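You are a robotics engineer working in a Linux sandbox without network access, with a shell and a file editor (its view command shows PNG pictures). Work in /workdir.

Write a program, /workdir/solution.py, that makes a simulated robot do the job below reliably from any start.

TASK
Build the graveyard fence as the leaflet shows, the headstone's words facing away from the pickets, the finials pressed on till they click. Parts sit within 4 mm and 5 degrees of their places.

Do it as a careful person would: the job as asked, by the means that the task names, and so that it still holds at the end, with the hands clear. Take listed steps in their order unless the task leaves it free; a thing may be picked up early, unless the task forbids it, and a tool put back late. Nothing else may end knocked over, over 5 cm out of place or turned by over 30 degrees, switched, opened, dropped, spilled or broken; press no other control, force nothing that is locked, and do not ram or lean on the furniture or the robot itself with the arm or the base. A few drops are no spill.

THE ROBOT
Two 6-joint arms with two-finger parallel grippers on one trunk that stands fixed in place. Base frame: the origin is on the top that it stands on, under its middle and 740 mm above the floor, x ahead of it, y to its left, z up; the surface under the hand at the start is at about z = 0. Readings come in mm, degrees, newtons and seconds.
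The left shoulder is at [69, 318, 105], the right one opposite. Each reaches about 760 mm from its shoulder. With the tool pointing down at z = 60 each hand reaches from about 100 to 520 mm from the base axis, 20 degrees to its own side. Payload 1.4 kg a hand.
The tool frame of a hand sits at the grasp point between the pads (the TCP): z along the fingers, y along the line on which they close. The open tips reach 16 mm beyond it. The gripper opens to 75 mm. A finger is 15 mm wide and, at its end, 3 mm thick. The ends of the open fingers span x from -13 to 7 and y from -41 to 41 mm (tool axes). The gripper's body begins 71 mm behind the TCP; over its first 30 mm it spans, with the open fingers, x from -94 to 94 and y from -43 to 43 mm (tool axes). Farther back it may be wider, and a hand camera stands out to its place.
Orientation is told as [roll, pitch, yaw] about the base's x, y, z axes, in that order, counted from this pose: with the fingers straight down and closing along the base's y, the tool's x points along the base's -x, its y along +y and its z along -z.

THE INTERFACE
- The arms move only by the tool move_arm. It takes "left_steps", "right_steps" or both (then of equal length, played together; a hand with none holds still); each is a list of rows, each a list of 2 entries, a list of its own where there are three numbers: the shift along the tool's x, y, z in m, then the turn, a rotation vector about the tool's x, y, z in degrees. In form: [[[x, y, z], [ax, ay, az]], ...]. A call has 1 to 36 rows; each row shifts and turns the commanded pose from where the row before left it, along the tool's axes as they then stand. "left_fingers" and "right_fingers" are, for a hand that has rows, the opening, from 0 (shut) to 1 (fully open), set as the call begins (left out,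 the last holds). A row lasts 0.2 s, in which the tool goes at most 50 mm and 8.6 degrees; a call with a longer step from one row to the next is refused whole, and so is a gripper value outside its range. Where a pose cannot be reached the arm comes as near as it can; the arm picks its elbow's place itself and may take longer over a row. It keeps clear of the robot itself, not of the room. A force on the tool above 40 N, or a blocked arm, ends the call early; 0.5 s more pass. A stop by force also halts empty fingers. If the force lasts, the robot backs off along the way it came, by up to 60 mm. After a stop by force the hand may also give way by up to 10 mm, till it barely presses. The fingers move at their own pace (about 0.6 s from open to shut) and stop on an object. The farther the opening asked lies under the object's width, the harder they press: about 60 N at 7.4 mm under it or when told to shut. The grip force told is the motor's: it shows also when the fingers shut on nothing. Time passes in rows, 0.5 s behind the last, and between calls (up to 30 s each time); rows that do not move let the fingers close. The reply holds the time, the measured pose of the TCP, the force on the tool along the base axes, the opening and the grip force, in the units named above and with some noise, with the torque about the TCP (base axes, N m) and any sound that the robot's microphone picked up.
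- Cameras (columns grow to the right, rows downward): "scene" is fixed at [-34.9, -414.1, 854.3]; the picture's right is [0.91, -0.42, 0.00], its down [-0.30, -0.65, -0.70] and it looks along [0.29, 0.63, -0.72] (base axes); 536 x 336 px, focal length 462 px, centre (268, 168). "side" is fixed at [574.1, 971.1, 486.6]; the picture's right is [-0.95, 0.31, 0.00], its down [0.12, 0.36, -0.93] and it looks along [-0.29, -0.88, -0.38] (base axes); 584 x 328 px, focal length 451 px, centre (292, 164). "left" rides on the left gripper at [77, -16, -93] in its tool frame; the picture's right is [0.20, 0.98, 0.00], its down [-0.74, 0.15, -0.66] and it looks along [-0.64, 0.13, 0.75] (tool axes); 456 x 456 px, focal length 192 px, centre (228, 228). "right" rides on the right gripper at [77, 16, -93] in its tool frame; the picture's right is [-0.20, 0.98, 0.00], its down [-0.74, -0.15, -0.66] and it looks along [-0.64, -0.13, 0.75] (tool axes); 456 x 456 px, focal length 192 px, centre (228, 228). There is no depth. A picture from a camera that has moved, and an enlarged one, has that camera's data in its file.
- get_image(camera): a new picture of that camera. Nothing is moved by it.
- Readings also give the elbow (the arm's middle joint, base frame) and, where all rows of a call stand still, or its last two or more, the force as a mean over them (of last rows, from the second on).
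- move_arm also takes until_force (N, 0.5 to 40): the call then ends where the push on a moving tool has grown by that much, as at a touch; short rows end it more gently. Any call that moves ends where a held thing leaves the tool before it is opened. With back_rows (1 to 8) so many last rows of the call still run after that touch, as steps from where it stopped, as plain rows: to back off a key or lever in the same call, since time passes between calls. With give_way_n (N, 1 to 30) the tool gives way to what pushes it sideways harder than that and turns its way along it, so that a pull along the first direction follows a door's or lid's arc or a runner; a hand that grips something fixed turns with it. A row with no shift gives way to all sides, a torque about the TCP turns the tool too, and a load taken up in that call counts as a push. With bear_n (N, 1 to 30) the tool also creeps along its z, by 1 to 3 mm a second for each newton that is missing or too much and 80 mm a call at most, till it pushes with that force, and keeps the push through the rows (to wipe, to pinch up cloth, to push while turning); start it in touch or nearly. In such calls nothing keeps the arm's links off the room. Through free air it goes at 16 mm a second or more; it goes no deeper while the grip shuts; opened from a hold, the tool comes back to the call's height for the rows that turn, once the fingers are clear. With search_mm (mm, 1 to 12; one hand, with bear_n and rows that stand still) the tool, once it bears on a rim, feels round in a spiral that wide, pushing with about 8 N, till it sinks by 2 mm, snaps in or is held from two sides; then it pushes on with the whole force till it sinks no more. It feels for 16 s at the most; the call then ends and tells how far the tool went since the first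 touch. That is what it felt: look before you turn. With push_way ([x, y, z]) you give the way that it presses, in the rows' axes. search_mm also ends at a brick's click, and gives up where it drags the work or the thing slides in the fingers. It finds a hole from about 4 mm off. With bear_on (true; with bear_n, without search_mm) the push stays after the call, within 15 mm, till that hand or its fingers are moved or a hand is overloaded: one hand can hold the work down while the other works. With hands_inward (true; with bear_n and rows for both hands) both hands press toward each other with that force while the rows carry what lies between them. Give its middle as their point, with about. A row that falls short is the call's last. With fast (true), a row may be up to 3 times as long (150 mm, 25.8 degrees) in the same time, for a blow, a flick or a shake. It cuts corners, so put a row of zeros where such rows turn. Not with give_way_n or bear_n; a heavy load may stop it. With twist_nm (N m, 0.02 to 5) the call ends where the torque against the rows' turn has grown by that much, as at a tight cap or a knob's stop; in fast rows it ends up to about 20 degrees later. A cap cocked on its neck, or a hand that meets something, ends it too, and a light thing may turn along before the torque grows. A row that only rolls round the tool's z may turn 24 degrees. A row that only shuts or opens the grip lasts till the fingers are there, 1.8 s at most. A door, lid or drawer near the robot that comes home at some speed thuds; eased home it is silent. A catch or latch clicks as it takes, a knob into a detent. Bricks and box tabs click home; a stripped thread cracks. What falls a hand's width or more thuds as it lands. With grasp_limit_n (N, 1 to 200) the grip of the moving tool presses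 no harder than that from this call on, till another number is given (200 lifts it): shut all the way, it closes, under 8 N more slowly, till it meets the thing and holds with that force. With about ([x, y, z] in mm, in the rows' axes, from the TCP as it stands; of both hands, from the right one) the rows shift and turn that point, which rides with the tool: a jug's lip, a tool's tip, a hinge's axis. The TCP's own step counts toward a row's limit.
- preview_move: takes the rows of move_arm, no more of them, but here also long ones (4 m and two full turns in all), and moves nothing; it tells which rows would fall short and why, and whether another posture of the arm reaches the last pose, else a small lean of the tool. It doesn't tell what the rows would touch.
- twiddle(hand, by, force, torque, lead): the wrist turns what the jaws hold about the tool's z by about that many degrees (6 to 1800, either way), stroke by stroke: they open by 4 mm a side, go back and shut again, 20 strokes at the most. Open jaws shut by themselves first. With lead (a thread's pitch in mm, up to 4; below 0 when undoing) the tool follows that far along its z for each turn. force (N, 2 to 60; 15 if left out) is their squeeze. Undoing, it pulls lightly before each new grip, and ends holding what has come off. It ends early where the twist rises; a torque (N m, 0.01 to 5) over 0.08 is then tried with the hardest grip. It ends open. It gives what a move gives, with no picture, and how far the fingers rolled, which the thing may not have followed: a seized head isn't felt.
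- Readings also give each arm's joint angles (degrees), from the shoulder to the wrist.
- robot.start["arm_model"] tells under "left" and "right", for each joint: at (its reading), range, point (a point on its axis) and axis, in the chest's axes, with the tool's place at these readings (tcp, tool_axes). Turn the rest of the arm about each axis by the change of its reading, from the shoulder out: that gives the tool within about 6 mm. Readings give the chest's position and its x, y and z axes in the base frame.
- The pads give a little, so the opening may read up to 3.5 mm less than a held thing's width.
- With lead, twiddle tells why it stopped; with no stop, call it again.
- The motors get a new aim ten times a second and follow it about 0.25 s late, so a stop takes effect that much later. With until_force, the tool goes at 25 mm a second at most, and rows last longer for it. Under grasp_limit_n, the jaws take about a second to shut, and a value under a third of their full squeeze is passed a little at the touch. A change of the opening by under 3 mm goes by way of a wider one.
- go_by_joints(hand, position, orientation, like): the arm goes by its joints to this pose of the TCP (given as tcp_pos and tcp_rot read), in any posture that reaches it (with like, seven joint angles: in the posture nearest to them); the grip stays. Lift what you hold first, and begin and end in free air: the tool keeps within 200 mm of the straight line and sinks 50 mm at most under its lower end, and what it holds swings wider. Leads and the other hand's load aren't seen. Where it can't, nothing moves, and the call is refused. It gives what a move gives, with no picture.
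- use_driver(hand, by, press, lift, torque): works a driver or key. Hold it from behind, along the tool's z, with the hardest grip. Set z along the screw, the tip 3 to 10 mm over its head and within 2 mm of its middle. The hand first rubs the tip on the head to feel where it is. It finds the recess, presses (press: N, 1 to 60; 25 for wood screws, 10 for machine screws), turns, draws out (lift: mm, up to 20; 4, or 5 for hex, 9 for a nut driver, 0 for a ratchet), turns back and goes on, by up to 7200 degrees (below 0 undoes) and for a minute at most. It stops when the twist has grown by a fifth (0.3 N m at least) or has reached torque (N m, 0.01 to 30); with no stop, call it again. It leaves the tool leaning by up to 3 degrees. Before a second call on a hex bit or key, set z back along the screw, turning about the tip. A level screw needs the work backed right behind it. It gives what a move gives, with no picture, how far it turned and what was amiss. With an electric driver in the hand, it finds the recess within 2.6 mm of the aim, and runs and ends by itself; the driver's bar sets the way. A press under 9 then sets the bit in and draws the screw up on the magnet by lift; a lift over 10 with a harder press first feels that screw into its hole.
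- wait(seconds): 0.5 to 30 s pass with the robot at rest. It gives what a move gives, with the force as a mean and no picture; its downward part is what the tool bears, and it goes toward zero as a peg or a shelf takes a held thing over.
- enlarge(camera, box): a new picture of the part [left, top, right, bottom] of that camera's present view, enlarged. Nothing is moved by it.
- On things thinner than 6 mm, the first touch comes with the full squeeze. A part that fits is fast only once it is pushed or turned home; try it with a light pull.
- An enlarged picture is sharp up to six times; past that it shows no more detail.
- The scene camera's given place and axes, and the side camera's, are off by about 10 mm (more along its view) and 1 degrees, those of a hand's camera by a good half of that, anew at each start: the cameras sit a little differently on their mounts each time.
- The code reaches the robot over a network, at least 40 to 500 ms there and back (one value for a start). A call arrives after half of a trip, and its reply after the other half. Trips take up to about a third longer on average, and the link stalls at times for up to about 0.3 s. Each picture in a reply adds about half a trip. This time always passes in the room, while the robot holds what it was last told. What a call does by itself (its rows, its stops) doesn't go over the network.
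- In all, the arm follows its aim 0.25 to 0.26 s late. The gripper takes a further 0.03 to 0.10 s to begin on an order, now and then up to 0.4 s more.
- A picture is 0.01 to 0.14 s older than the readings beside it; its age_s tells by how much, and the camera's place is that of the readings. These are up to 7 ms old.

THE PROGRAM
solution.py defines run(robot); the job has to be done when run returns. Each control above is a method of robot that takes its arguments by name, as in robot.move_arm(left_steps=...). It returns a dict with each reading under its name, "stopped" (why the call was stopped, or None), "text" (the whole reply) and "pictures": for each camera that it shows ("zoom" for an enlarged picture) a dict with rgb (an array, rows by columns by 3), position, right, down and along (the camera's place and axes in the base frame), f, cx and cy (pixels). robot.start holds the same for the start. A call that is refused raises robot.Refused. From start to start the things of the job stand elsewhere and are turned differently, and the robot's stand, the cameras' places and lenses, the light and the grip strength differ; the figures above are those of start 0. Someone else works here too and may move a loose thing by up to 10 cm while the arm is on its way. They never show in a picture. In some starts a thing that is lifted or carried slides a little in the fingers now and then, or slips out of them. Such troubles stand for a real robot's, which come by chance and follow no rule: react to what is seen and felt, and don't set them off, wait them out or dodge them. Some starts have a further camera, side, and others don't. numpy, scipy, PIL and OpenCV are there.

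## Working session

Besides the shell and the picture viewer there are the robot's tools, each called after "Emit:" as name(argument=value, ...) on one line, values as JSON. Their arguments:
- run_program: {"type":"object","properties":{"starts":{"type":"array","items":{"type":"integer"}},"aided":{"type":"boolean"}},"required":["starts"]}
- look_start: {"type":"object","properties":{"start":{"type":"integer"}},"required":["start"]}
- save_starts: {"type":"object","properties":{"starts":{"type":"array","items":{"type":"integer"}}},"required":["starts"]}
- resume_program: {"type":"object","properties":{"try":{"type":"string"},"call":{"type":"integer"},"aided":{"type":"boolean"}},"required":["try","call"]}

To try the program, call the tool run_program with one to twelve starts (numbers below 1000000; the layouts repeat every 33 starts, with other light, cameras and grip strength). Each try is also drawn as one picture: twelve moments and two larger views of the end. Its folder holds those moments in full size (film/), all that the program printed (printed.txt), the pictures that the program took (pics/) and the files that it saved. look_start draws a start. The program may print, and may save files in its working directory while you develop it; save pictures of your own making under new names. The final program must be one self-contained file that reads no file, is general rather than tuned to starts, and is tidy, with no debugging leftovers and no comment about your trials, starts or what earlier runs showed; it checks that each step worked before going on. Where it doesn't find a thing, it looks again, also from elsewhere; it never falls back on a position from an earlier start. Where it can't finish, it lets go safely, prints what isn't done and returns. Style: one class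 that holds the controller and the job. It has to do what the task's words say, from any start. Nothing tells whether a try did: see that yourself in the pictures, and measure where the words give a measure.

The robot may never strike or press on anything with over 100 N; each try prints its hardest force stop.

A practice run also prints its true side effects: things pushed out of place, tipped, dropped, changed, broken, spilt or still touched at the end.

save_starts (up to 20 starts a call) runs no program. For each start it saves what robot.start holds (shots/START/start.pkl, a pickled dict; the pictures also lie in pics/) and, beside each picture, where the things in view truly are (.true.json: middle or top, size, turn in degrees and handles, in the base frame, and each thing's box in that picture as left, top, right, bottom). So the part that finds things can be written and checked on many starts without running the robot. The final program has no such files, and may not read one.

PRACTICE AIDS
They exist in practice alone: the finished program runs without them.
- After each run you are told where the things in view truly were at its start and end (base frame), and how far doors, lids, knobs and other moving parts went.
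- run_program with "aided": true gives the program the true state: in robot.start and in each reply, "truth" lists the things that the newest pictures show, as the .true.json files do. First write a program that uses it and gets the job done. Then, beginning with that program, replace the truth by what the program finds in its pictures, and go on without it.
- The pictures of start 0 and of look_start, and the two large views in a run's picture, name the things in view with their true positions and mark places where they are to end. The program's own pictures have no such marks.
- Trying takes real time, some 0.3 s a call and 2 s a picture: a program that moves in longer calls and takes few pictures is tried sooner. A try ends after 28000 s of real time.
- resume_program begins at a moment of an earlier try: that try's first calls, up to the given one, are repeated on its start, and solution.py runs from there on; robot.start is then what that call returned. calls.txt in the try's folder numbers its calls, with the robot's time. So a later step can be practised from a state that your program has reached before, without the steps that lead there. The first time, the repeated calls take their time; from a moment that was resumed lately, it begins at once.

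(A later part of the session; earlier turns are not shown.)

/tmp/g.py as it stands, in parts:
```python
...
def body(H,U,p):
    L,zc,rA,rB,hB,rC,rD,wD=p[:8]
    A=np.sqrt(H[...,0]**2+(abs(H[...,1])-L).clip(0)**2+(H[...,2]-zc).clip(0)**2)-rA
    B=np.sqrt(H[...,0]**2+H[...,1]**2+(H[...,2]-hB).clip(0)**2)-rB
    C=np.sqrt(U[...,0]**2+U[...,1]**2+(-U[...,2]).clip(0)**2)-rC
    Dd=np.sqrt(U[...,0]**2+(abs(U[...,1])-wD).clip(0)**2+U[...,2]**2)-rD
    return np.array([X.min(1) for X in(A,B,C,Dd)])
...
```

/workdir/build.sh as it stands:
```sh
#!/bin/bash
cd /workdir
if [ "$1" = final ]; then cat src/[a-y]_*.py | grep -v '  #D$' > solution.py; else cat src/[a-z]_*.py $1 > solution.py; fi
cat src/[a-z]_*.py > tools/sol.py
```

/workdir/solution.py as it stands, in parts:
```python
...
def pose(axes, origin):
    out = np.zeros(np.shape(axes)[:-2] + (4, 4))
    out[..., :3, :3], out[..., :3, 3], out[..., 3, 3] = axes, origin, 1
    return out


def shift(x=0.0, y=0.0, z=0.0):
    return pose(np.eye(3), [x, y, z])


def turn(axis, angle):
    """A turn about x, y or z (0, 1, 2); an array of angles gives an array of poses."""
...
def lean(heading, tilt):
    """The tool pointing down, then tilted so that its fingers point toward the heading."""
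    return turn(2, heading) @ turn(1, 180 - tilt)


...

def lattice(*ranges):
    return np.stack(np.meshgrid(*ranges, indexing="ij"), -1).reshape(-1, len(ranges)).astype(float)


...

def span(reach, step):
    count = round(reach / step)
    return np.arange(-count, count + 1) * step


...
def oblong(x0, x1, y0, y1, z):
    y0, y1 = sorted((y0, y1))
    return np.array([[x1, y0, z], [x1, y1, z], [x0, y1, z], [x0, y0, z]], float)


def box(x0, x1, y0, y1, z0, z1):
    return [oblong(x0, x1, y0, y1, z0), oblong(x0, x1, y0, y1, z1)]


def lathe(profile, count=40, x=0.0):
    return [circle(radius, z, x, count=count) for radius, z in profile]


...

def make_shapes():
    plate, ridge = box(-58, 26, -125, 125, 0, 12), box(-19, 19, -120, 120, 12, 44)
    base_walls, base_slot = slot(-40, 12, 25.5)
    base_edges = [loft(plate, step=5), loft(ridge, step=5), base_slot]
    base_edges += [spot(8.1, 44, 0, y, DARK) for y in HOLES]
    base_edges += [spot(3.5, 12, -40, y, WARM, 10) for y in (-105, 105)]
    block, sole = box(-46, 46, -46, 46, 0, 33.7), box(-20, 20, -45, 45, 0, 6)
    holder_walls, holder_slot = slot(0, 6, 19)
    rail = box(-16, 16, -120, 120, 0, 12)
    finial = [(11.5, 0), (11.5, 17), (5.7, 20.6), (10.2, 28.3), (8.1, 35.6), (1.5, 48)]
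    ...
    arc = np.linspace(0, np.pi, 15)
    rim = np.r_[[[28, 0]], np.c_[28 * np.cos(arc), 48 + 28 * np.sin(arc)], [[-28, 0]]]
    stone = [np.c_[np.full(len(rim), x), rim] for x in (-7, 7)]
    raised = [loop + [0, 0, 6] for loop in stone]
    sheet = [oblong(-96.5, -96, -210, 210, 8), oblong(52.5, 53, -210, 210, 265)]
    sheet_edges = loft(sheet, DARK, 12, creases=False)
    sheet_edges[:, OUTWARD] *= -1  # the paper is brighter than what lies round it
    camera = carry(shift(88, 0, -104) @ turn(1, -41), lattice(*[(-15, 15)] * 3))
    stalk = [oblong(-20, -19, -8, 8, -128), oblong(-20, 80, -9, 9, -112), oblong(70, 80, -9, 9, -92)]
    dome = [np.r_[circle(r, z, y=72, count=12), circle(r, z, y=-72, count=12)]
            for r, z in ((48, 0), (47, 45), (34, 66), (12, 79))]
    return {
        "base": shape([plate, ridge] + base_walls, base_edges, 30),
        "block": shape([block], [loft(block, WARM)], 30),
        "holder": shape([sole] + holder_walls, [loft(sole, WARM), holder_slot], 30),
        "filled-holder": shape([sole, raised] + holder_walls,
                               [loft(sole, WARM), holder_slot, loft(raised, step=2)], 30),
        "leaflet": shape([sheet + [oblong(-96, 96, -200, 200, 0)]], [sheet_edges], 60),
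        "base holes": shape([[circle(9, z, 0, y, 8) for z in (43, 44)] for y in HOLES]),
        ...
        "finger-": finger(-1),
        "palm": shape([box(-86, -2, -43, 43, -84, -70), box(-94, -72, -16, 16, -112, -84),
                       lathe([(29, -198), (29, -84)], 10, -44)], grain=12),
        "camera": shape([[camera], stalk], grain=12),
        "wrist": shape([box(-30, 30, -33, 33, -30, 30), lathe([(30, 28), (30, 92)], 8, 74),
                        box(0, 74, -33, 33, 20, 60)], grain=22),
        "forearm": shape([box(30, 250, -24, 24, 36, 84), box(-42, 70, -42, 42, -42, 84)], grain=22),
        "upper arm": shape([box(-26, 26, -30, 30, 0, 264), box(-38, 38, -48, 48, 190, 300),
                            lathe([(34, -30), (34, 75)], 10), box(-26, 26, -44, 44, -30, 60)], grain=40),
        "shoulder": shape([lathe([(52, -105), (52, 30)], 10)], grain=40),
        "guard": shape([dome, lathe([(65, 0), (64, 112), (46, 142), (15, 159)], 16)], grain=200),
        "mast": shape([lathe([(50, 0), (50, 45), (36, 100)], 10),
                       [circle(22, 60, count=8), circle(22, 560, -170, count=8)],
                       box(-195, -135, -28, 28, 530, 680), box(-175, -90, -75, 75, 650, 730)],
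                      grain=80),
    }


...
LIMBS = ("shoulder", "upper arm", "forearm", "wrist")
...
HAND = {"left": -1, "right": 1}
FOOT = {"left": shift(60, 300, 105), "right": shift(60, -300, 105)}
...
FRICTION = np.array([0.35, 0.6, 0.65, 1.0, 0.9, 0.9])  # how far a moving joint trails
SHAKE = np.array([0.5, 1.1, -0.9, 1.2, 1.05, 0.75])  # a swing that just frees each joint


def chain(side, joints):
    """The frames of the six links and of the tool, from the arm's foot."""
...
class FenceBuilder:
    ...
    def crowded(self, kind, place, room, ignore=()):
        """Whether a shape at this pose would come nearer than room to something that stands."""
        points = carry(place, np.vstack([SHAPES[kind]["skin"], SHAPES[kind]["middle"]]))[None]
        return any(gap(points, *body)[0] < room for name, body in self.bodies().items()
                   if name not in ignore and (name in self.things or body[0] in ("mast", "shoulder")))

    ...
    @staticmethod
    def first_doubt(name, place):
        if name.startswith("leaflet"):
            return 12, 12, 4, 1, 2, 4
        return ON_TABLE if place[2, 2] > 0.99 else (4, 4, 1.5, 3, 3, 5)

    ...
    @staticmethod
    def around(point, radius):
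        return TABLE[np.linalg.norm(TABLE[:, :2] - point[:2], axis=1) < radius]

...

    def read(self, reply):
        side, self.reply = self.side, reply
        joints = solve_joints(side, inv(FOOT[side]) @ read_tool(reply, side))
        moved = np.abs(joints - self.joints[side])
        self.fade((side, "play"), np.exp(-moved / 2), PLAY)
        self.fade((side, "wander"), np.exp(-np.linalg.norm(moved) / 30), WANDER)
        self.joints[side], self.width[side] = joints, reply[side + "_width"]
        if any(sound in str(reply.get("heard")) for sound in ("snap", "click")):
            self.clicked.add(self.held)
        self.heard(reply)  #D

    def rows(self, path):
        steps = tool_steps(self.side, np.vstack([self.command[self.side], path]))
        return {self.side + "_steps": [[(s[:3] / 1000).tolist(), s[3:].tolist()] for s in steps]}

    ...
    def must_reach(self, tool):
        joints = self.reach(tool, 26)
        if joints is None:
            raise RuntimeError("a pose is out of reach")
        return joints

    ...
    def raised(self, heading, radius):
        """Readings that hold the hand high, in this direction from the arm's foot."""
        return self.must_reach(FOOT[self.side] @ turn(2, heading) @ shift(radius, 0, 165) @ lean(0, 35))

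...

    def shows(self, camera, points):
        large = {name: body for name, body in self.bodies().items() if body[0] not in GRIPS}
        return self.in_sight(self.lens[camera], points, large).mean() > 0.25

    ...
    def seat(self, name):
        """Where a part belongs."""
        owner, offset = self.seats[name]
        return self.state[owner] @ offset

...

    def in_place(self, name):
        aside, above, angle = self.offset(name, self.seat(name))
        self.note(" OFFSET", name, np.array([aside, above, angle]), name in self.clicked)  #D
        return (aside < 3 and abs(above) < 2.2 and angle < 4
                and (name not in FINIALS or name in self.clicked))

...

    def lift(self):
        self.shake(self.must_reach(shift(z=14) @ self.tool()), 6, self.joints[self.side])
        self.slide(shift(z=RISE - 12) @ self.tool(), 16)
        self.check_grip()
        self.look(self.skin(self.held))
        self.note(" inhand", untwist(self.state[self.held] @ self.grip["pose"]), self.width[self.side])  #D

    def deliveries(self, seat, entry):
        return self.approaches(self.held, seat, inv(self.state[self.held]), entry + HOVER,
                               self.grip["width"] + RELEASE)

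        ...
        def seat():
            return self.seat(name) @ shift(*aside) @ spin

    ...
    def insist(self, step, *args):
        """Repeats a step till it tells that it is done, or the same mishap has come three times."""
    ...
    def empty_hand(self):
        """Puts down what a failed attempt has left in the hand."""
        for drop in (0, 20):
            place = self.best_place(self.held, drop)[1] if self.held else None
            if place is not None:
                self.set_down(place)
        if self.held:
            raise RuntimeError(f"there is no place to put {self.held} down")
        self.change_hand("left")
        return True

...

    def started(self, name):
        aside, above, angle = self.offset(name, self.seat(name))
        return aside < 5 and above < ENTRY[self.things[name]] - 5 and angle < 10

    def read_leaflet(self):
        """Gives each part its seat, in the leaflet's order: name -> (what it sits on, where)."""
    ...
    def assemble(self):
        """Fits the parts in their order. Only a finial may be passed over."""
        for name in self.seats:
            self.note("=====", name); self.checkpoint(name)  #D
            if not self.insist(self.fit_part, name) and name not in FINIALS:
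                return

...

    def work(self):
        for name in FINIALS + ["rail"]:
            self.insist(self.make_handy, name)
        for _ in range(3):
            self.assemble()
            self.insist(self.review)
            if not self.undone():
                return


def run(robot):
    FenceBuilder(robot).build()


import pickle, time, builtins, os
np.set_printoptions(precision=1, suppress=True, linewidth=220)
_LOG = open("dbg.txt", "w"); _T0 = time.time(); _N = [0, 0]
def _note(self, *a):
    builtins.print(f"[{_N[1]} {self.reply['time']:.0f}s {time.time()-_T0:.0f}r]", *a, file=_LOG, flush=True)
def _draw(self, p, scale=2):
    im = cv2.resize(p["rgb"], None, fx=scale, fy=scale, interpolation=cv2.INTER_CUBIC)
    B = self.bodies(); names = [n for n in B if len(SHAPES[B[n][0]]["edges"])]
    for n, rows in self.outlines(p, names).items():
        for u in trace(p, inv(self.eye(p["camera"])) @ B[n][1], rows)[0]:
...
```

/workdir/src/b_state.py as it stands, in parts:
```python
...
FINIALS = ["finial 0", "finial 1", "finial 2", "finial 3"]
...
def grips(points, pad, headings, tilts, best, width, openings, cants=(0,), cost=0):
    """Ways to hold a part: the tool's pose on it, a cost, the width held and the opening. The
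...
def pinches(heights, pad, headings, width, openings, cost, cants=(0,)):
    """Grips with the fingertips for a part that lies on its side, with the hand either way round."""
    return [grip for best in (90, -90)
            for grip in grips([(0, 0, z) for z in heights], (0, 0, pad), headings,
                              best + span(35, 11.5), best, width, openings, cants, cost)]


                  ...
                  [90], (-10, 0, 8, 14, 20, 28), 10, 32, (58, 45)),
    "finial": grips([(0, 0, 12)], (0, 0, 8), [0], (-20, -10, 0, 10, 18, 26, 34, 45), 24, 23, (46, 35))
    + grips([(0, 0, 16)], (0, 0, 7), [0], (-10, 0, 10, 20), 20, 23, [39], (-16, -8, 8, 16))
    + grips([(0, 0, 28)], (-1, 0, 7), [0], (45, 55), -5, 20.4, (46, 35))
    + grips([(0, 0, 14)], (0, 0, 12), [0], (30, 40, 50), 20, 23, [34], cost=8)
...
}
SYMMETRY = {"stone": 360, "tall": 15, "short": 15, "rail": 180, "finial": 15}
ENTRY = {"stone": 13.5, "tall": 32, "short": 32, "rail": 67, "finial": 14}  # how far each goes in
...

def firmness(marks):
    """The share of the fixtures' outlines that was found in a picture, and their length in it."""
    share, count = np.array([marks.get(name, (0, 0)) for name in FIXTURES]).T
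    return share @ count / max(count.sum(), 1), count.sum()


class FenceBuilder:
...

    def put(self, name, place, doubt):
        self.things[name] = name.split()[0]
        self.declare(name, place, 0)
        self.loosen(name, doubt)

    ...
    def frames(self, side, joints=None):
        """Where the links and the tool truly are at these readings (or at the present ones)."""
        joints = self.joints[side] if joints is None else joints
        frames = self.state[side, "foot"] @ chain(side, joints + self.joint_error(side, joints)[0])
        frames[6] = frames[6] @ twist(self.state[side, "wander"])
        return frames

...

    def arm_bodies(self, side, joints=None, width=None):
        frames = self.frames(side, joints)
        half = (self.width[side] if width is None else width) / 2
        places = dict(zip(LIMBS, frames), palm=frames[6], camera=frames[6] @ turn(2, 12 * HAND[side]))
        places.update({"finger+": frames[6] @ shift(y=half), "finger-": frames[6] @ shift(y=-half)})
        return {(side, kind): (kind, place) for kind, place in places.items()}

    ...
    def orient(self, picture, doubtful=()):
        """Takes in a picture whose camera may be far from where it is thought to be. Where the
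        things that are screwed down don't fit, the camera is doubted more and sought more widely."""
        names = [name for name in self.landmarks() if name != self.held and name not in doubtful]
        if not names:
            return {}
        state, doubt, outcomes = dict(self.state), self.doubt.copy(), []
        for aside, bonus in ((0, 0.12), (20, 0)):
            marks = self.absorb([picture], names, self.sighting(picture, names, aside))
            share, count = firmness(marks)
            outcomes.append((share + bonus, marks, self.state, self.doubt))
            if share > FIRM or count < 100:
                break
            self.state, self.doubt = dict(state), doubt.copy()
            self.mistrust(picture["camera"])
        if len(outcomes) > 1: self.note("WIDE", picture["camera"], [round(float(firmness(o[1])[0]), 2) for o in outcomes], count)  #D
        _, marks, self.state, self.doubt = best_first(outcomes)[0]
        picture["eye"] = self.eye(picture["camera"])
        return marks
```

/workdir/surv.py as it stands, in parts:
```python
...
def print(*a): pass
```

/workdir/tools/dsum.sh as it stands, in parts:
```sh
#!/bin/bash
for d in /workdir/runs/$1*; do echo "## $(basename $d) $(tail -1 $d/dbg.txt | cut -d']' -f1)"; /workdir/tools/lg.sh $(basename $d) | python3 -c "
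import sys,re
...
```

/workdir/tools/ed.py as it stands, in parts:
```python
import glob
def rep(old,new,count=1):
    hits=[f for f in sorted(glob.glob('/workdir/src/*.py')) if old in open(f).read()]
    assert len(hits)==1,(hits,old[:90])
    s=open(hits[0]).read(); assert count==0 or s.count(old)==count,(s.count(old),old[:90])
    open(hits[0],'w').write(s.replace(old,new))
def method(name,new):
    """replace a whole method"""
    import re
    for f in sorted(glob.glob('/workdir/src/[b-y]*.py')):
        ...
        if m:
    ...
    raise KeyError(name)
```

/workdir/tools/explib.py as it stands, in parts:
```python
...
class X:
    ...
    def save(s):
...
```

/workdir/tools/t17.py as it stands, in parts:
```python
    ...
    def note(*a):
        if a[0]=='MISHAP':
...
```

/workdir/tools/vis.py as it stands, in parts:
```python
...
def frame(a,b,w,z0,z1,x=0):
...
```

```bash
cd /workdir && cat > /tmp/e1.py <<'EOF'
import sys; sys.path.insert(0,'/workdir/tools')
from ed import *
rep('''    stalk = [oblong(-20, -19, -8, 8, -128), oblong(-20, 80, -9, 9, -112), oblong(70, 80, -9, 9, -92)]
''','''    stalk = [oblong(-20, -19, -8, 8, -128), oblong(-20, 80, -9, 9, -112),
             oblong(70, 80, -9, 9, -92)]
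''')
rep('''lathe([(34, -30), (34, 75)], 10), box(-26, 26, -44, 44, -30, 60)], grain=40),''',
'''lathe([(34, -30), (34, 75)], 10), box(-26, 26, -44, 44, -30, 60)],
                           grain=40),''')
rep('''"""Grips with the fingertips for a part that lies on its side, with the hand either way round."""''',
    '''"""Fingertip grips for a part that lies on its side, with the hand either way round."""''')
rep('''    "finial": grips([(0, 0, 12)], (0, 0, 8), [0], (-20, -10, 0, 10, 18, 26, 34, 45), 24, 23, (46, 35))
''','''    "finial": grips([(0, 0, 12)], (0, 0, 8), [0], (-20, -10, 0, 10, 18, 26, 34, 45), 24, 23,
                    (46, 35))
''')
rep('''        places = dict(zip(LIMBS, frames), palm=frames[6], camera=frames[6] @ turn(2, 12 * HAND[side]))
        places.update({"finger+": frames[6] @ shift(y=half), "finger-": frames[6] @ shift(y=-half)})
''','''        hand = {"palm": shift(), "camera": turn(2, 12 * HAND[side]),
                "finger+": shift(y=half), "finger-": shift(y=-half)}
        places = dict(zip(LIMBS, frames), **{kind: frames[6] @ at for kind, at in hand.items()})
''')
rep('''        """Takes in a picture whose camera may be far from where it is thought to be. Where the
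        things that are screwed down don't fit, the camera is doubted more and sought more widely."""''',
'''        """Takes in a picture whose camera may be far from where it is thought to be. Where the
        fixtures don't fit, the camera is doubted more and sought more widely."""''')
rep('''                   if name not in ignore and (name in self.things or body[0] in ("mast", "shoulder")))''',
    '''                   if name not in ignore and name in (*self.things, *SHOULDERS, "mast"))''')
rep('''        return self.must_reach(FOOT[self.side] @ turn(2, heading) @ shift(radius, 0, 165) @ lean(0, 35))''',
'''        above = FOOT[self.side] @ turn(2, heading) @ shift(radius, 0, 165)
        return self.must_reach(above @ lean(0, 35))''')

s=open('/workdir/src/b_state.py').read()
a=s.index('SYMMETRY = {'); z=s.index('\n\ndef firmness')
s=s[:a]+'''SYMMETRY = {"stone": 360, "tall": 15, "short": 15, "rail": 180, "finial": 15}  # turns that fit too
ENTRY = {"stone": 13.5, "tall": 32, "short": 32, "rail": 67, "finial": 14}  # how far each goes in
EASY = {"stone": 5, "tall": 5, "short": 5, "rail": 0, "finial": 16}  # score of a plan with room
RISE, HOVER = 55, 22  # the straight way above a part, and above the mouth of a seat
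RELEASE = 16  # how far the fingers open to let go
FIXTURES = ("base", "block", "holder", "filled-holder")  # fastened to the table
BEARERS = ("base", "block", "holder", "rail", "shoulder")  # a fallen part may lie on these
LOOKALIKE = {"tall": "short", "short": "tall"}
TABLE = lattice(np.arange(-20, 641, 20), np.arange(-300, 701, 20), [15])  # where things are sought
UP = np.array([0, 0, 1.0])

# Keeping clear.
TRAVEL_ROOM = 18
MARGINS, SELF_MARGIN = {"leaflet": 6, "mast": 3}, 3  # further room, and room for the own arm
HEIGHT = {"left": 63, "right": 105}  # above the loose things on each arm's side
PARKING = {"left": (135, 110, 85, 60), "right": (-60, -90, -120)}  # headings from the arm's foot
SHOULDERS = [(side, "shoulder") for side in HAND]

# Judging pictures.
LIKELY, CLEAR = 0.47, 0.62  # marks from which a find is looked at closely, and believed
FIRM = 0.72  # the share of the fixtures' outlines that shows a camera to be rightly placed

# Doubts: standard deviations of a shift and a turn, or of the six joints.
CAMERA_DOUBT = (8, 8, 18, 0.8, 0.8, 0.8)
ARM_DOUBTS = {"foot": (22, 22, 5, 1, 1, 1.5), "zero": (1.3, 1.3, 1.3, 2.6, 1.8, 2.4),
              "sag": (0, 2, 3, 5, 5, 0), "gain": (0.003, 0.01, 0.01, 0.005, 0.005, 0.002)}
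PLAY = np.array([0.15, 0.08, 0.06, 0.1, 0.15, 0.2])  # slack in the joints
WANDER = np.array([0.7, 0.7, 0.7, 0.15, 0.15, 0.15])  # error of the tool that goes with posture
ON_TABLE = (4, 4, 0.2, 0.1, 0.1, 4)  # a thing just found standing on the table
NUDGED = (1, 1, 0.2, 0.5, 0.5, 1)  # a thing that may have been touched
IN_HAND = (0.6, 0.05, 0.6, 0.1, 0.5, 0.1)  # a held part, from one look to the next
SLIPPED = (4, 0.3, 4, 1, 6, 1)  # a held part that is not seen where it was
'''+s[z:]
open('/workdir/src/b_state.py','w').write(s)
rep('''SHAKE = np.array([0.5, 1.1, -0.9, 1.2, 1.05, 0.75])  # a swing that just frees each joint
''','''SHAKE = np.array([0.5, 1.1, -0.9, 1.2, 1.05, 0.75])  # a swing that just frees each joint
SAG = np.array([0, 1, 0, 3, 5, 0.0])  # unread bend for each metre of the hand's lever
POSTURE = np.array([30, 0, 100, 60, 90, 0.0])  # the middle of the working range
''')
# docstrings
for head,doc in [
 ('def lattice(*ranges):\n','All points with one coordinate from each range.'),
 ('def span(reach, step):\n','Evenly spaced numbers from about -reach to reach, with zero among them.'),
 ('def lathe(profile, count=40, x=0.0):\n','The loops of a round body, from pairs of radius and height.'),
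 ('def make_shapes():\n',"The kit's parts, what holds them, and the robot's own limbs, each in its own frame."),
]: rep(head, head+f'    """{doc}"""\n')
for head,doc in [
 ('    def put(self, name, place, doubt):\n','Enters a thing at this pose: in the room or, if it is held, in the hand.'),
 ('    def arm_bodies(self, side, joints=None, width=None):\n',"An arm's limbs at these readings and this opening: name -> (shape, pose)."),
 ('    def first_doubt(name, place):\n','The doubt about a thing that has just been spotted at this pose.'),
 ('    def around(point, radius):\n',"The table's cells near a point."),
 ('    def read(self, reply):\n','Takes in the readings after a move, and notes a click of the held part.'),
 ('    def rows(self, path):\n','The steps that take the commanded pose through these joint angles.'),
 ('    def shows(self, camera, points):\n','Whether a fixed camera has a useful view of these points.'),
 ('    def in_place(self, name):\n','Whether a part sits in its seat; a finial must also have clicked.'),
 ('    def lift(self):\n','Works the held part loose, raises it and sees how it sits in the hand.'),
 ('    def deliveries(self, seat, entry):\n','The ways down to a seat with the part as it now sits in the hand.'),
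 ('    def started(self, name):\n','Whether a part is already part of the way into its seat.'),
]: rep(head, head+f'        """{doc}"""\n')
method('build','')
method('work','''
    def work(self):
        """Clears the loose parts out of tight corners, then builds and checks the fence."""
        for name in FINIALS + ["rail"]:
            self.insist(self.make_handy, name)
        for _ in range(3):
            self.assemble()
            self.insist(self.review)
            if not self.undone():
                return

    def build(self):
        """Does the whole job, ends with the hands clear, and tells how it went."""
        if self.insist(self.survey):
            self.read_leaflet()
            self.checkpoint("")  #D
            self.work()
            self.insist(self.empty_hand)
        self.insist(self.park)
        undone = self.undone()
        print("Not done: " + ", ".join(undone) if undone else "The fence is built.")
        self.note("END", undone)  #D
''')
rep('for drop in (0, 20):','for drop in (0, 20, 45):')
EOF
python3 /tmp/e1.py && sleep 150; pgrep -f t17.py; grep -c ' ok ' /tmp/t17_56.txt; grep -E 'FAIL|!' /tmp/t17_56.txt | cut -c1-260; ./build.sh final; awk 'length>100{print FNR": "$0}' solution.py; grep -n -E 'note|checkpoint|self\.rated|self\.show\(|heard\(' solution.py; tail -32 solution.py
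```

```text
66
1235:        """Takes in the readings after a move, and notes a click of the held part."""
        for name in self.seats:
            if not self.insist(self.fit_part, name) and name not in FINIALS:
                return

    def undone(self):
        """The parts that are not in their places."""
        return [name for name in PARTS
                if not (name in self.seats and name in self.things and self.in_place(name))]

    def work(self):
        """Clears the loose parts out of tight corners, then builds and checks the fence."""
        for name in FINIALS + ["rail"]:
            self.insist(self.make_handy, name)
        for _ in range(3):
            self.assemble()
            self.insist(self.review)
            if not self.undone():
                return

    def build(self):
        """Does the whole job, ends with the hands clear, and tells how it went."""
        if self.insist(self.survey):
            self.read_leaflet()
            self.work()
            self.insist(self.empty_hand)
        self.insist(self.park)
        undone = self.undone()
        print("Not done: " + ", ".join(undone) if undone else "The fence is built.")


def run(robot):
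    FenceBuilder(robot).build()
```

```bash
cd /workdir && tools/py t17.py 7 3 20 && python3 -c "import solution" && md5sum solution.py
```

```text
3 7 ok  [-3  0 -1] mv finial 3[ 310. -172.] 14s
20 7 ok  [ 0 -2  2] mv finial 2[186. -15.]; R finial 1 l12 31s
4df8d1d23f3c03fd695082c4eb36c884  solution.py
```

Emit:
run_program(starts=[330,331,332,333,335,336,339,340,341,342,343,345], aided=false)

```text
start 330: the program ran to its end; ended at 654 s after 462 calls; force stops 0; side effects: none; picture: runs/023_start330/film.png
truly, at the start (base frame, mm): short picket middle [222.0, 403.0, 74.0], turned -90.0 degrees; tall picket middle [278.0, 403.0, 89.0], turned -90.0 degrees; tall picket middle [278.0, 347.0, 89.0], turned -90.0 degrees; short picket middle [222.0, 347.0, 74.0], turned -90.0 degrees; fence cross rail middle [383.0, 285.0, 6.0], turned 59.0 degrees; small headstone middle [330.0, -35.0, 44.0], turned -90.0 degrees; finial middle [229.0, -25.0, 24.0], turned 98.0 degrees; finial middle [348.0, 100.0, 24.0], turned -2.0 degrees; finial middle [156.0, 230.0, 24.0], turned 46.0 degrees; finial middle [430.0, -66.0, 24.0], turned -124.0 degrees; bat head middle [312.0, -173.0, 25.0], turned -150.0 degrees; bat body middle [257.0, -385.0, 42.0], turned -180.0 degrees; right bat wing middle [234.0, -226.0, 8.0], turned 180.0 degrees; bat leaflet middle [614.0, -385.0, 133.0], turned -90.0 degrees
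truly, at the end (base frame, mm): short picket middle [256.0, 260.0, 80.0], turned -153.0 degrees; tall picket middle [256.0, 200.0, 95.0], turned -151.0 degrees; tall picket middle [256.0, 140.0, 95.0], turned -144.0 degrees; short picket middle [256.0, 80.0, 80.0], turned 173.0 degrees; fence cross rail middle [256.0, 170.0, 116.0], turned -90.0 degrees; small headstone middle [216.0, 170.0, 50.0], turned -90.0 degrees; finial middle [256.0, 80.0, 157.0], turned 109.0 degrees; finial middle [256.0, 200.0, 187.0], turned 59.0 degrees; finial middle [256.0, 140.0, 187.0], turned -23.0 degrees; finial middle [256.0, 260.0, 157.0], turned -97.0 degrees
The fence is built.

start 331: the program ran to its end; ended at 630 s after 460 calls; force stops 0; side effects: none; picture: runs/023_start331/film.png
truly, at the start (base frame, mm): short picket middle [222.0, 453.0, 74.0], turned -90.0 degrees; tall picket middle [278.0, 453.0, 89.0], turned -90.0 degrees; tall picket middle [278.0, 397.0, 89.0], turned -90.0 degrees; short picket middle [222.0, 397.0, 74.0], turned -90.0 degrees; fence cross rail middle [400.0, 384.0, 6.0], turned -78.0 degrees; small headstone middle [330.0, 15.0, 44.0], turned -90.0 degrees; finial middle [209.0, 31.0, 24.0], turned 125.0 degrees; finial middle [84.0, 150.0, 24.0], turned -74.0 degrees; finial middle [147.0, 6.0, 24.0], turned 159.0 degrees; finial middle [344.0, 182.0, 24.0], turned 67.0 degrees; bat body middle [257.0, -335.0, 42.0], turned -180.0 degrees; bat leaflet middle [614.0, -335.0, 133.0], turned -90.0 degrees; bat head middle [312.0, -123.0, 25.0], turned -150.0 degrees; right bat wing middle [234.0, -176.0, 8.0], turned 180.0 degrees
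truly, at the end (base frame, mm): short picket middle [256.0, 310.0, 80.0], turned -136.0 degrees; tall picket middle [256.0, 250.0, 95.0], turned -134.0 degrees; tall picket middle [256.0, 190.0, 95.0], turned -131.0 degrees; short picket middle [256.0, 130.0, 80.0], turned -179.0 degrees; fence cross rail middle [256.0, 221.0, 116.0], turned -90.0 degrees; small headstone middle [216.0, 220.0, 50.0], turned -90.0 degrees; finial middle [256.0, 190.0, 187.0], turned 154.0 degrees; finial middle [256.0, 310.0, 157.0], turned -29.0 degrees; finial middle [256.0, 130.0, 157.0], turned -174.0 degrees; finial middle [256.0, 250.0, 187.0], turned 129.0 degrees
The fence is built.

start 332: the program ran to its end; ended at 601 s after 437 calls; force stops 0; side effects: none; picture: runs/023_start332/film.png
truly, at the start (base frame, mm): short picket middle [222.0, 353.0, 74.0], turned -90.0 degrees; tall picket middle [278.0, 353.0, 89.0], turned -90.0 degrees; tall picket middle [275.0, 293.0, 89.0], turned -81.0 degrees; short picket middle [222.0, 297.0, 74.0], turned -90.0 degrees; fence cross rail middle [377.0, 102.0, 6.0], turned -114.0 degrees; small headstone middle [330.0, -85.0, 44.0], turned -90.0 degrees; finial middle [410.0, -132.0, 24.0], turned -86.0 degrees; finial middle [159.0, 52.0, 24.0], turned -94.0 degrees; finial middle [150.0, 1.0, 24.0], turned -59.0 degrees; finial middle [419.0, -43.0, 24.0], turned 101.0 degrees; bat head middle [312.0, -223.0, 25.0], turned -150.0 degrees; fence leaflet middle [581.0, 237.0, 133.0], turned -96.0 degrees; right bat wing middle [234.0, -277.0, 8.0], turned 180.0 degrees; bat body middle [257.0, -435.0, 42.0], turned 180.0 degrees; bat leaflet middle [614.0, -435.0, 133.0], turned -90.0 degrees
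truly, at the end (base frame, mm): short picket middle [256.0, 210.0, 80.0], turned -167.0 degrees; tall picket middle [256.0, 150.0, 95.0], turned -130.0 degrees; tall picket middle [256.0, 90.0, 95.0], turned -130.0 degrees; short picket middle [256.0, 30.0, 80.0], turned -159.0 degrees; fence cross rail middle [256.0, 119.0, 116.0], turned -90.0 degrees; small headstone middle [216.0, 120.0, 50.0], turned -90.0 degrees; finial middle [256.0, 210.0, 157.0], turned -57.0 degrees; finial middle [256.0, 150.0, 187.0], turned -95.0 degrees; finial middle [256.0, 30.0, 157.0], turned -60.0 degrees; finial middle [256.0, 90.0, 187.0], turned 99.0 degrees; bat body middle [257.0, -435.0, 42.0], turned 180.0 degrees; bat leaflet middle [614.0, -435.0, 133.0], turned -90.0 degrees
The fence is built.

start 333: the program ran to its end; ended at 899 s after 572 calls; force stops 0; side effects: none; picture: runs/023_start333/film.png
truly, at the start (base frame, mm): short picket middle [222.0, 353.0, 74.0], turned -90.0 degrees; tall picket middle [278.0, 353.0, 89.0], turned -90.0 degrees; tall picket middle [278.0, 298.0, 89.0], turned -81.0 degrees; short picket middle [222.0, 297.0, 74.0], turned -90.0 degrees; fence cross rail middle [317.0, 134.0, 6.0], turned -90.0 degrees; small headstone middle [330.0, -85.0, 44.0], turned -90.0 degrees; finial middle [381.0, 77.0, 24.0], turned -90.0 degrees; finial middle [140.0, 28.0, 24.0], turned 91.0 degrees; finial middle [154.0, -92.0, 24.0], turned 55.0 degrees; finial middle [269.0, -152.0, 24.0], turned -82.0 degrees; bat head middle [312.0, -223.0, 25.0], turned -150.0 degrees; fence leaflet middle [585.0, 236.0, 133.0], turned -103.0 degrees; right bat wing middle [234.0, -277.0, 8.0], turned 180.0 degrees; bat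 body middle [257.0, -435.0, 42.0], turned 180.0 degrees; bat leaflet middle [614.0, -435.0, 133.0], turned -90.0 degrees
truly, at the end (base frame, mm): short picket middle [256.0, 210.0, 80.0], turned -162.0 degrees; tall picket middle [256.0, 150.0, 95.0], turned -140.0 degrees; tall picket middle [256.0, 90.0, 95.0], turned -138.0 degrees; short picket middle [256.0, 30.0, 80.0], turned -153.0 degrees; fence cross rail middle [256.0, 119.0, 116.0], turned -90.0 degrees; small headstone middle [216.0, 120.0, 50.0], turned -89.0 degrees; finial middle [256.0, 150.0, 187.0], turned -56.0 degrees; finial middle [256.0, 90.0, 187.0], turned 115.0 degrees; finial middle [256.0, 30.0, 157.0], turned 70.0 degrees; finial middle [256.0, 210.0, 157.0], turned -39.0 degrees; bat body middle [257.0, -435.0, 42.0], turned 180.0 degrees
Setback: stone does not go in
The fence is built.

start 335: the program ran to its end; ended at 764 s after 458 calls; force stops 0; side effects: none; picture: runs/023_start335/film.png
truly, at the start (base frame, mm): short picket middle [222.0, 453.0, 74.0], turned -90.0 degrees; tall picket middle [278.0, 453.0, 89.0], turned -90.0 degrees; tall picket middle [278.0, 397.0, 89.0], turned -90.0 degrees; short picket middle [222.0, 397.0, 74.0], turned -90.0 degrees; fence cross rail middle [398.0, 358.0, 6.0], turned 96.0 degrees; small headstone middle [330.0, 15.0, 44.0], turned -90.0 degrees; finial middle [541.0, 64.0, 24.0], turned 0.0 degrees; finial middle [132.0, 43.0, 24.0], turned 30.0 degrees; finial middle [321.0, 260.0, 24.0], turned 99.0 degrees; finial middle [130.0, 187.0, 24.0], turned -141.0 degrees; bat body middle [257.0, -335.0, 42.0], turned -180.0 degrees; bat leaflet middle [614.0, -335.0, 133.0], turned -90.0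 degrees; bat head middle [312.0, -123.0, 25.0], turned -150.0 degrees; right bat wing middle [234.0, -176.0, 8.0], turned 180.0 degrees
truly, at the end (base frame, mm): short picket middle [256.0, 310.0, 80.0], turned -178.0 degrees; tall picket middle [256.0, 250.0, 95.0], turned -132.0 degrees; tall picket middle [256.0, 190.0, 95.0], turned -165.0 degrees; short picket middle [256.0, 130.0, 80.0], turned -180.0 degrees; fence cross rail middle [257.0, 219.0, 116.0], turned 90.0 degrees; small headstone middle [216.0, 220.0, 50.0], turned -90.0 degrees; finial middle [256.0, 250.0, 187.0], turned -52.0 degrees; finial middle [256.0, 130.0, 157.0], turned 60.0 degrees; finial middle [256.0, 310.0, 157.0], turned -171.0 degrees; finial middle [256.0, 190.0, 187.0], turned -157.0 degrees; bat body middle [257.0, -335.0, 42.0], turned -180.0 degrees
The fence is built.

start 336: the program ran to its end; ended at 786 s after 449 calls; force stops 0; side effects: none; picture: runs/023_start336/film.png
truly, at the start (base frame, mm): short picket middle [222.0, 453.0, 74.0], turned -90.0 degrees; tall picket middle [278.0, 453.0, 89.0], turned -90.0 degrees; tall picket middle [278.0, 397.0, 89.0], turned -90.0 degrees; short picket middle [222.0, 397.0, 74.0], turned -90.0 degrees; fence cross rail middle [228.0, 524.0, 6.0], turned 8.0 degrees; small headstone middle [330.0, 15.0, 44.0], turned -90.0 degrees; finial middle [122.0, 217.0, 24.0], turned -15.0 degrees; finial middle [112.0, 78.0, 24.0], turned 145.0 degrees; finial middle [380.0, 210.0, 24.0], turned 36.0 degrees; finial middle [407.0, -60.0, 24.0], turned -41.0 degrees; bat body middle [257.0, -335.0, 42.0], turned -180.0 degrees; bat leaflet middle [614.0, -335.0, 133.0], turned -90.0 degrees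; bat head middle [312.0, -123.0, 25.0], turned -150.0 degrees; right bat wing middle [234.0, -176.0, 8.0], turned 180.0 degrees
truly, at the end (base frame, mm): short picket middle [256.0, 310.0, 80.0], turned -149.0 degrees; tall picket middle [256.0, 250.0, 95.0], turned -130.0 degrees; tall picket middle [256.0, 190.0, 95.0], turned -153.0 degrees; short picket middle [256.0, 130.0, 80.0], turned -173.0 degrees; fence cross rail middle [256.0, 220.0, 116.0], turned -90.0 degrees; small headstone middle [216.0, 220.0, 50.0], turned -90.0 degrees; finial middle [256.0, 190.0, 187.0], turned -13.0 degrees; finial middle [256.0, 310.0, 157.0], turned -113.0 degrees; finial middle [256.0, 250.0, 187.0], turned 93.0 degrees; finial middle [256.0, 130.0, 157.0], turned -38.0 degrees
The fence is built.

start 339: the program ran to its end; ended at 626 s after 439 calls; force stops 0; side effects: none; picture: runs/023_start339/film.png
truly, at the start (base frame, mm): short picket middle [222.0, 353.0, 74.0], turned -90.0 degrees; tall picket middle [278.0, 353.0, 89.0], turned -90.0 degrees; tall picket middle [278.0, 298.0, 89.0], turned -81.0 degrees; short picket middle [222.0, 297.0, 74.0], turned -90.0 degrees; fence cross rail middle [420.0, 18.0, 6.0], turned 89.0 degrees; small headstone middle [330.0, -85.0, 44.0], turned -90.0 degrees; finial middle [202.0, -66.0, 24.0], turned -152.0 degrees; finial middle [336.0, 216.0, 24.0], turned 32.0 degrees; finial middle [124.0, 123.0, 24.0], turned -160.0 degrees; finial middle [72.0, -105.0, 24.0], turned 171.0 degrees; bat head middle [312.0, -223.0, 25.0], turned -150.0 degrees; right bat wing middle [234.0, -277.0, 8.0], turned 180.0 degrees; bat body middle [257.0, -435.0, 42.0], turned 180.0 degrees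; fence leaflet middle [602.0, 169.0, 133.0], turned -96.0 degrees; bat leaflet middle [614.0, -435.0, 133.0], turned -90.0 degrees
truly, at the end (base frame, mm): short picket middle [256.0, 210.0, 80.0], turned -159.0 degrees; tall picket middle [256.0, 150.0, 95.0], turned -148.0 degrees; tall picket middle [256.0, 90.0, 95.0], turned -144.0 degrees; short picket middle [256.0, 30.0, 80.0], turned -135.0 degrees; fence cross rail middle [257.0, 119.0, 116.0], turned 90.0 degrees; small headstone middle [216.0, 120.0, 50.0], turned -89.0 degrees; finial middle [256.0, 210.0, 157.0], turned -107.0 degrees; finial middle [256.0, 90.0, 187.0], turned 60.0 degrees; finial middle [256.0, 150.0, 187.0], turned -83.0 degrees; finial middle [256.0, 29.0, 157.0], turned -148.0 degrees; bat body middle [257.0, -435.0, 42.0], turned 180.0 degrees; bat leaflet middle [614.0, -435.0, 133.0], turned -90.0 degrees
Setback: rail is not where it was
The fence is built.

start 340: the program ran to its end; ended at 937 s after 498 calls; force stops 0; side effects: none; picture: runs/023_start340/film.png
truly, at the start (base frame, mm): short picket middle [222.0, 353.0, 74.0], turned -90.0 degrees; tall picket middle [278.0, 353.0, 89.0], turned -90.0 degrees; tall picket middle [278.0, 297.0, 89.0], turned -81.0 degrees; short picket middle [222.0, 297.0, 74.0], turned -90.0 degrees; fence cross rail middle [329.0, 146.0, 6.0], turned -87.0 degrees; small headstone middle [330.0, -85.0, 44.0], turned -90.0 degrees; finial middle [400.0, 114.0, 24.0], turned -16.0 degrees; finial middle [87.0, -103.0, 24.0], turned -38.0 degrees; finial middle [134.0, 209.0, 24.0], turned 99.0 degrees; finial middle [419.0, -64.0, 24.0], turned 73.0 degrees; bat head middle [312.0, -223.0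, 25.0], turned -150.0 degrees; right bat wing middle [234.0, -277.0, 8.0], turned 180.0 degrees; bat body middle [257.0, -435.0, 42.0], turned 180.0 degrees; bat leaflet middle [614.0, -435.0, 133.0], turned -90.0 degrees; fence leaflet middle [599.0, 42.0, 133.0], turned -93.0 degrees
truly, at the end (base frame, mm): short picket middle [256.0, 210.0, 80.0], turned -164.0 degrees; tall picket middle [256.0, 150.0, 95.0], turned -153.0 degrees; tall picket middle [256.0, 90.0, 95.0], turned -143.0 degrees; short picket middle [256.0, 30.0, 80.0], turned -170.0 degrees; fence cross rail middle [256.0, 119.0, 116.0], turned -90.0 degrees; small headstone middle [216.0, 120.0, 50.0], turned -90.0 degrees; finial middle [256.0, 150.0, 187.0], turned 2.0 degrees; finial middle [256.0, 30.0, 157.0], turned 6.0 degrees; finial middle [256.0, 90.0, 187.0], turned 39.0 degrees; finial middle [256.0, 210.0, 157.0], turned 86.0 degrees
The fence is built.

start 341: the program ran to its end; ended at 703 s after 449 calls; force stops 0; side effects: none; picture: runs/023_start341/film.png
truly, at the start (base frame, mm): short picket middle [222.0, 353.0, 74.0], turned -90.0 degrees; tall picket middle [278.0, 353.0, 89.0], turned -90.0 degrees; tall picket middle [278.0, 297.0, 89.0], turned -81.0 degrees; short picket middle [222.0, 297.0, 74.0], turned -90.0 degrees; fence cross rail middle [398.0, 77.0, 6.0], turned 88.0 degrees; small headstone middle [330.0, -85.0, 44.0], turned -90.0 degrees; finial middle [102.0, 82.0, 24.0], turned 153.0 degrees; finial middle [145.0, 149.0, 24.0], turned -49.0 degrees; finial middle [189.0, -85.0, 24.0], turned 129.0 degrees; finial middle [240.0, -125.0, 24.0], turned 25.0 degrees; bat head middle [312.0, -223.0, 25.0], turned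 -150.0 degrees; right bat wing middle [234.0, -277.0, 8.0], turned 180.0 degrees; bat body middle [257.0, -435.0, 42.0], turned 180.0 degrees; bat leaflet middle [614.0, -435.0, 133.0], turned -90.0 degrees; fence leaflet middle [583.0, 40.0, 133.0], turned -82.0 degrees
truly, at the end (base frame, mm): short picket middle [256.0, 210.0, 80.0], turned -159.0 degrees; tall picket middle [256.0, 150.0, 95.0], turned -135.0 degrees; tall picket middle [256.0, 90.0, 95.0], turned -144.0 degrees; short picket middle [256.0, 30.0, 80.0], turned 177.0 degrees; fence cross rail middle [256.0, 119.0, 116.0], turned 90.0 degrees; small headstone middle [216.0, 120.0, 50.0], turned -90.0 degrees; finial middle [256.0, 90.0, 187.0], turned -129.0 degrees; finial middle [256.0, 150.0, 187.0], turned -67.0 degrees; finial middle [256.0, 30.0, 157.0], turned 147.0 degrees; finial middle [256.0, 210.0, 157.0], turned 58.0 degrees; bat body middle [257.0, -435.0, 42.0], turned 180.0 degrees
The fence is built.

start 342: the program ran to its end; ended at 658 s after 475 calls; force stops 0; side effects: none; picture: runs/023_start342/film.png
truly, at the start (base frame, mm): short picket middle [222.0, 353.0, 74.0], turned -90.0 degrees; tall picket middle [278.0, 353.0, 89.0], turned -90.0 degrees; tall picket middle [278.0, 297.0, 89.0], turned -81.0 degrees; short picket middle [222.0, 297.0, 74.0], turned -90.0 degrees; fence cross rail middle [397.0, 318.0, 6.0], turned 62.0 degrees; small headstone middle [330.0, -85.0, 44.0], turned -90.0 degrees; finial middle [138.0, -52.0, 24.0], turned 100.0 degrees; finial middle [131.0, 139.0, 24.0], turned -84.0 degrees; finial middle [350.0, 169.0, 24.0], turned 179.0 degrees; finial middle [434.0, -70.0, 24.0], turned -39.0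 degrees; bat head middle [312.0, -223.0, 25.0], turned -150.0 degrees; right bat wing middle [234.0, -277.0, 8.0], turned 180.0 degrees; bat body middle [257.0, -435.0, 42.0], turned 180.0 degrees; fence leaflet middle [606.0, 149.0, 133.0], turned -84.0 degrees; bat leaflet middle [614.0, -435.0, 133.0], turned -90.0 degrees
truly, at the end (base frame, mm): short picket middle [256.0, 210.0, 80.0], turned -163.0 degrees; tall picket middle [256.0, 150.0, 95.0], turned -161.0 degrees; tall picket middle [256.0, 90.0, 95.0], turned -138.0 degrees; short picket middle [256.0, 30.0, 80.0], turned -121.0 degrees; fence cross rail middle [256.0, 119.0, 116.0], turned -90.0 degrees; small headstone middle [216.0, 120.0, 50.0], turned -90.0 degrees; finial middle [256.0, 30.0, 157.0], turned 117.0 degrees; finial middle [256.0, 90.0, 187.0], turned -116.0 degrees; finial middle [256.0, 150.0, 187.0], turned -148.0 degrees; finial middle [256.0, 210.0, 157.0], turned -25.0 degrees; bat body middle [257.0, -435.0, 42.0], turned 180.0 degrees
The fence is built.

start 343: the program ran to its end; ended at 841 s after 486 calls; force stops 0; side effects: none; picture: runs/023_start343/film.png
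truly, at the start (base frame, mm): short picket middle [222.0, 353.0, 74.0], turned -90.0 degrees; tall picket middle [278.0, 353.0, 89.0], turned -90.0 degrees; tall picket middle [278.0, 297.0, 89.0], turned -81.0 degrees; short picket middle [222.0, 297.0, 74.0], turned -90.0 degrees; fence cross rail middle [362.0, 266.0, 6.0], turned -91.0 degrees; small headstone middle [330.0, -85.0, 44.0], turned -90.0 degrees; finial middle [180.0, 250.0, 24.0], turned -43.0 degrees; finial middle [62.0, 52.0, 24.0], turned -112.0 degrees; finial middle [352.0, 97.0, 24.0], turned 25.0 degrees; finial middle [162.0, -99.0, 24.0], turned 68.0 degrees; bat head middle [312.0, -223.0, 25.0], turned -150.0 degrees; right bat wing middle [234.0, -277.0, 8.0], turned 180.0 degrees; bat body middle [257.0, -435.0, 42.0], turned 180.0 degrees; bat leaflet middle [614.0, -435.0, 133.0], turned -90.0 degrees; fence leaflet middle [576.0, 26.0, 133.0], turned -104.0 degrees
truly, at the end (base frame, mm): short picket middle [256.0, 210.0, 80.0], turned -160.0 degrees; tall picket middle [256.0, 150.0, 95.0], turned -147.0 degrees; tall picket middle [256.0, 90.0, 95.0], turned -143.0 degrees; short picket middle [256.0, 30.0, 80.0], turned -173.0 degrees; fence cross rail middle [256.0, 119.0, 116.0], turned -90.0 degrees; small headstone middle [216.0, 120.0, 50.0], turned -89.0 degrees; finial middle [256.0, 90.0, 187.0], turned -26.0 degrees; finial middle [256.0, 210.0, 157.0], turned -24.0 degrees; finial middle [256.0, 150.0, 187.0], turned 86.0 degrees; finial middle [256.0, 30.0, 157.0], turned 80.0 degrees; bat body middle [257.0, -435.0, 42.0], turned 180.0 degrees
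The fence is built.

start 345: the program ran to its end; ended at 789 s after 514 calls; force stops 0; side effects: none; picture: runs/023_start345/film.png
truly, at the start (base frame, mm): short picket middle [222.0, 403.0, 74.0], turned -90.0 degrees; tall picket middle [278.0, 403.0, 89.0], turned -90.0 degrees; tall picket middle [278.0, 347.0, 89.0], turned -90.0 degrees; short picket middle [222.0, 347.0, 74.0], turned -90.0 degrees; fence cross rail middle [365.0, 260.0, 6.0], turned -99.0 degrees; small headstone middle [330.0, -35.0, 44.0], turned -90.0 degrees; finial middle [87.0, -13.0, 24.0], turned 166.0 degrees; finial middle [139.0, 13.0, 24.0], turned 175.0 degrees; finial middle [121.0, 161.0, 24.0], turned -153.0 degrees; finial middle [409.0, 79.0, 24.0], turned -104.0 degrees; bat head middle [312.0, -173.0, 25.0], turned -150.0 degrees; bat body middle [257.0, -385.0, 42.0], turned -180.0 degrees; right bat wing middle [234.0, -226.0, 8.0], turned 180.0 degrees; bat leaflet middle [614.0, -385.0, 133.0], turned -90.0 degrees; fence leaflet middle [569.0, 104.0, 133.0], turned -96.0 degrees
truly, at the end (base frame, mm): short picket middle [256.0, 260.0, 80.0], turned -122.0 degrees; tall picket middle [256.0, 200.0, 95.0], turned -144.0 degrees; tall picket middle [256.0, 140.0, 95.0], turned -151.0 degrees; short picket middle [256.0, 80.0, 80.0], turned 175.0 degrees; fence cross rail middle [256.0, 169.0, 116.0], turned -90.0 degrees; small headstone middle [216.0, 170.0, 50.0], turned -90.0 degrees; finial middle [256.0, 260.0, 157.0], turned 136.0 degrees; finial middle [256.0, 80.0, 157.0], turned -160.0 degrees; finial middle [256.0, 140.0, 187.0], turned -172.0 degrees; finial middle [256.0, 200.0, 187.0], turned -76.0 degrees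; bat body middle [257.0, -385.0, 42.0], turned -180.0 degrees
The fence is built.
```

```bash
cd /workdir && cp solution.py final_v1.py && cp -r src src_v1 && ls runs/023_start333 runs/023_start333/film | head -30; python3 - <<'EOF'
from PIL import Image, ImageDraw
import glob
fs=sorted(glob.glob('/workdir/runs/023_*/film.png'))
W,H=480,300
out=Image.new('RGB',(W*4,H*3))
for i,f in enumerate(fs):
    im=Image.open(f).crop((0,600,640,1000)).resize((W,H),Image.LANCZOS); ImageDraw.Draw(im).text((4,4),f.split('/')[-2],fill=(0,255,0))
    out.paste(im,(i%4*W,i//4*H))
out.save('/workdir/v/ends023.png')
EOF
sed -n 30,140p runs/023_start333/calls.txt | cut -c1-90 | awk 'NR%3==0' | head -50
```

```text
runs/023_start333:
calls.txt
film
film.png
pics
printed.txt
solution.py

runs/023_start333/film:
00_0s.png
01_43s.png
02_66s.png
03_104s.png
04_158s.png
05_199s.png
06_287s.png
07_358s.png
08_500s.png
09_692s.png
10_770s.png
11_899s.png
32 65.3 s enlarge
35 70.9 s enlarge
38 83.9 s move_arm
41 84.8 s enlarge
44 91.9 s move_arm
47 96.9 s move_arm
50 101.0 s move_arm
53 103.7 s enlarge
56 109.5 s move_arm
59 114.8 s move_arm
62 119.5 s preview_move
65 124.3 s enlarge
68 129.5 s move_arm
71 130.6 s enlarge
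74 136.5 s move_arm
77 141.6 s move_arm
80 142.6 s enlarge
83 147.8 s preview_move
86 152.6 s enlarge
89 157.8 s move_arm
92 159.8 s preview_move
95 168.4 s move_arm
98 173.1 s get_image
101 174.6 s preview_move
104 183.2 s move_arm
107 188.0 s get_image
110 189.3 s preview_move
113 197.9 s move_arm
116 199.0 s enlarge
119 204.9 s move_arm
122 210.0 s move_arm
125 214.7 s preview_move
128 219.6 s enlarge
131 224.7 s move_arm
134 229.5 s preview_move
137 234.6 s enlarge
140 240.0 s move_arm
```

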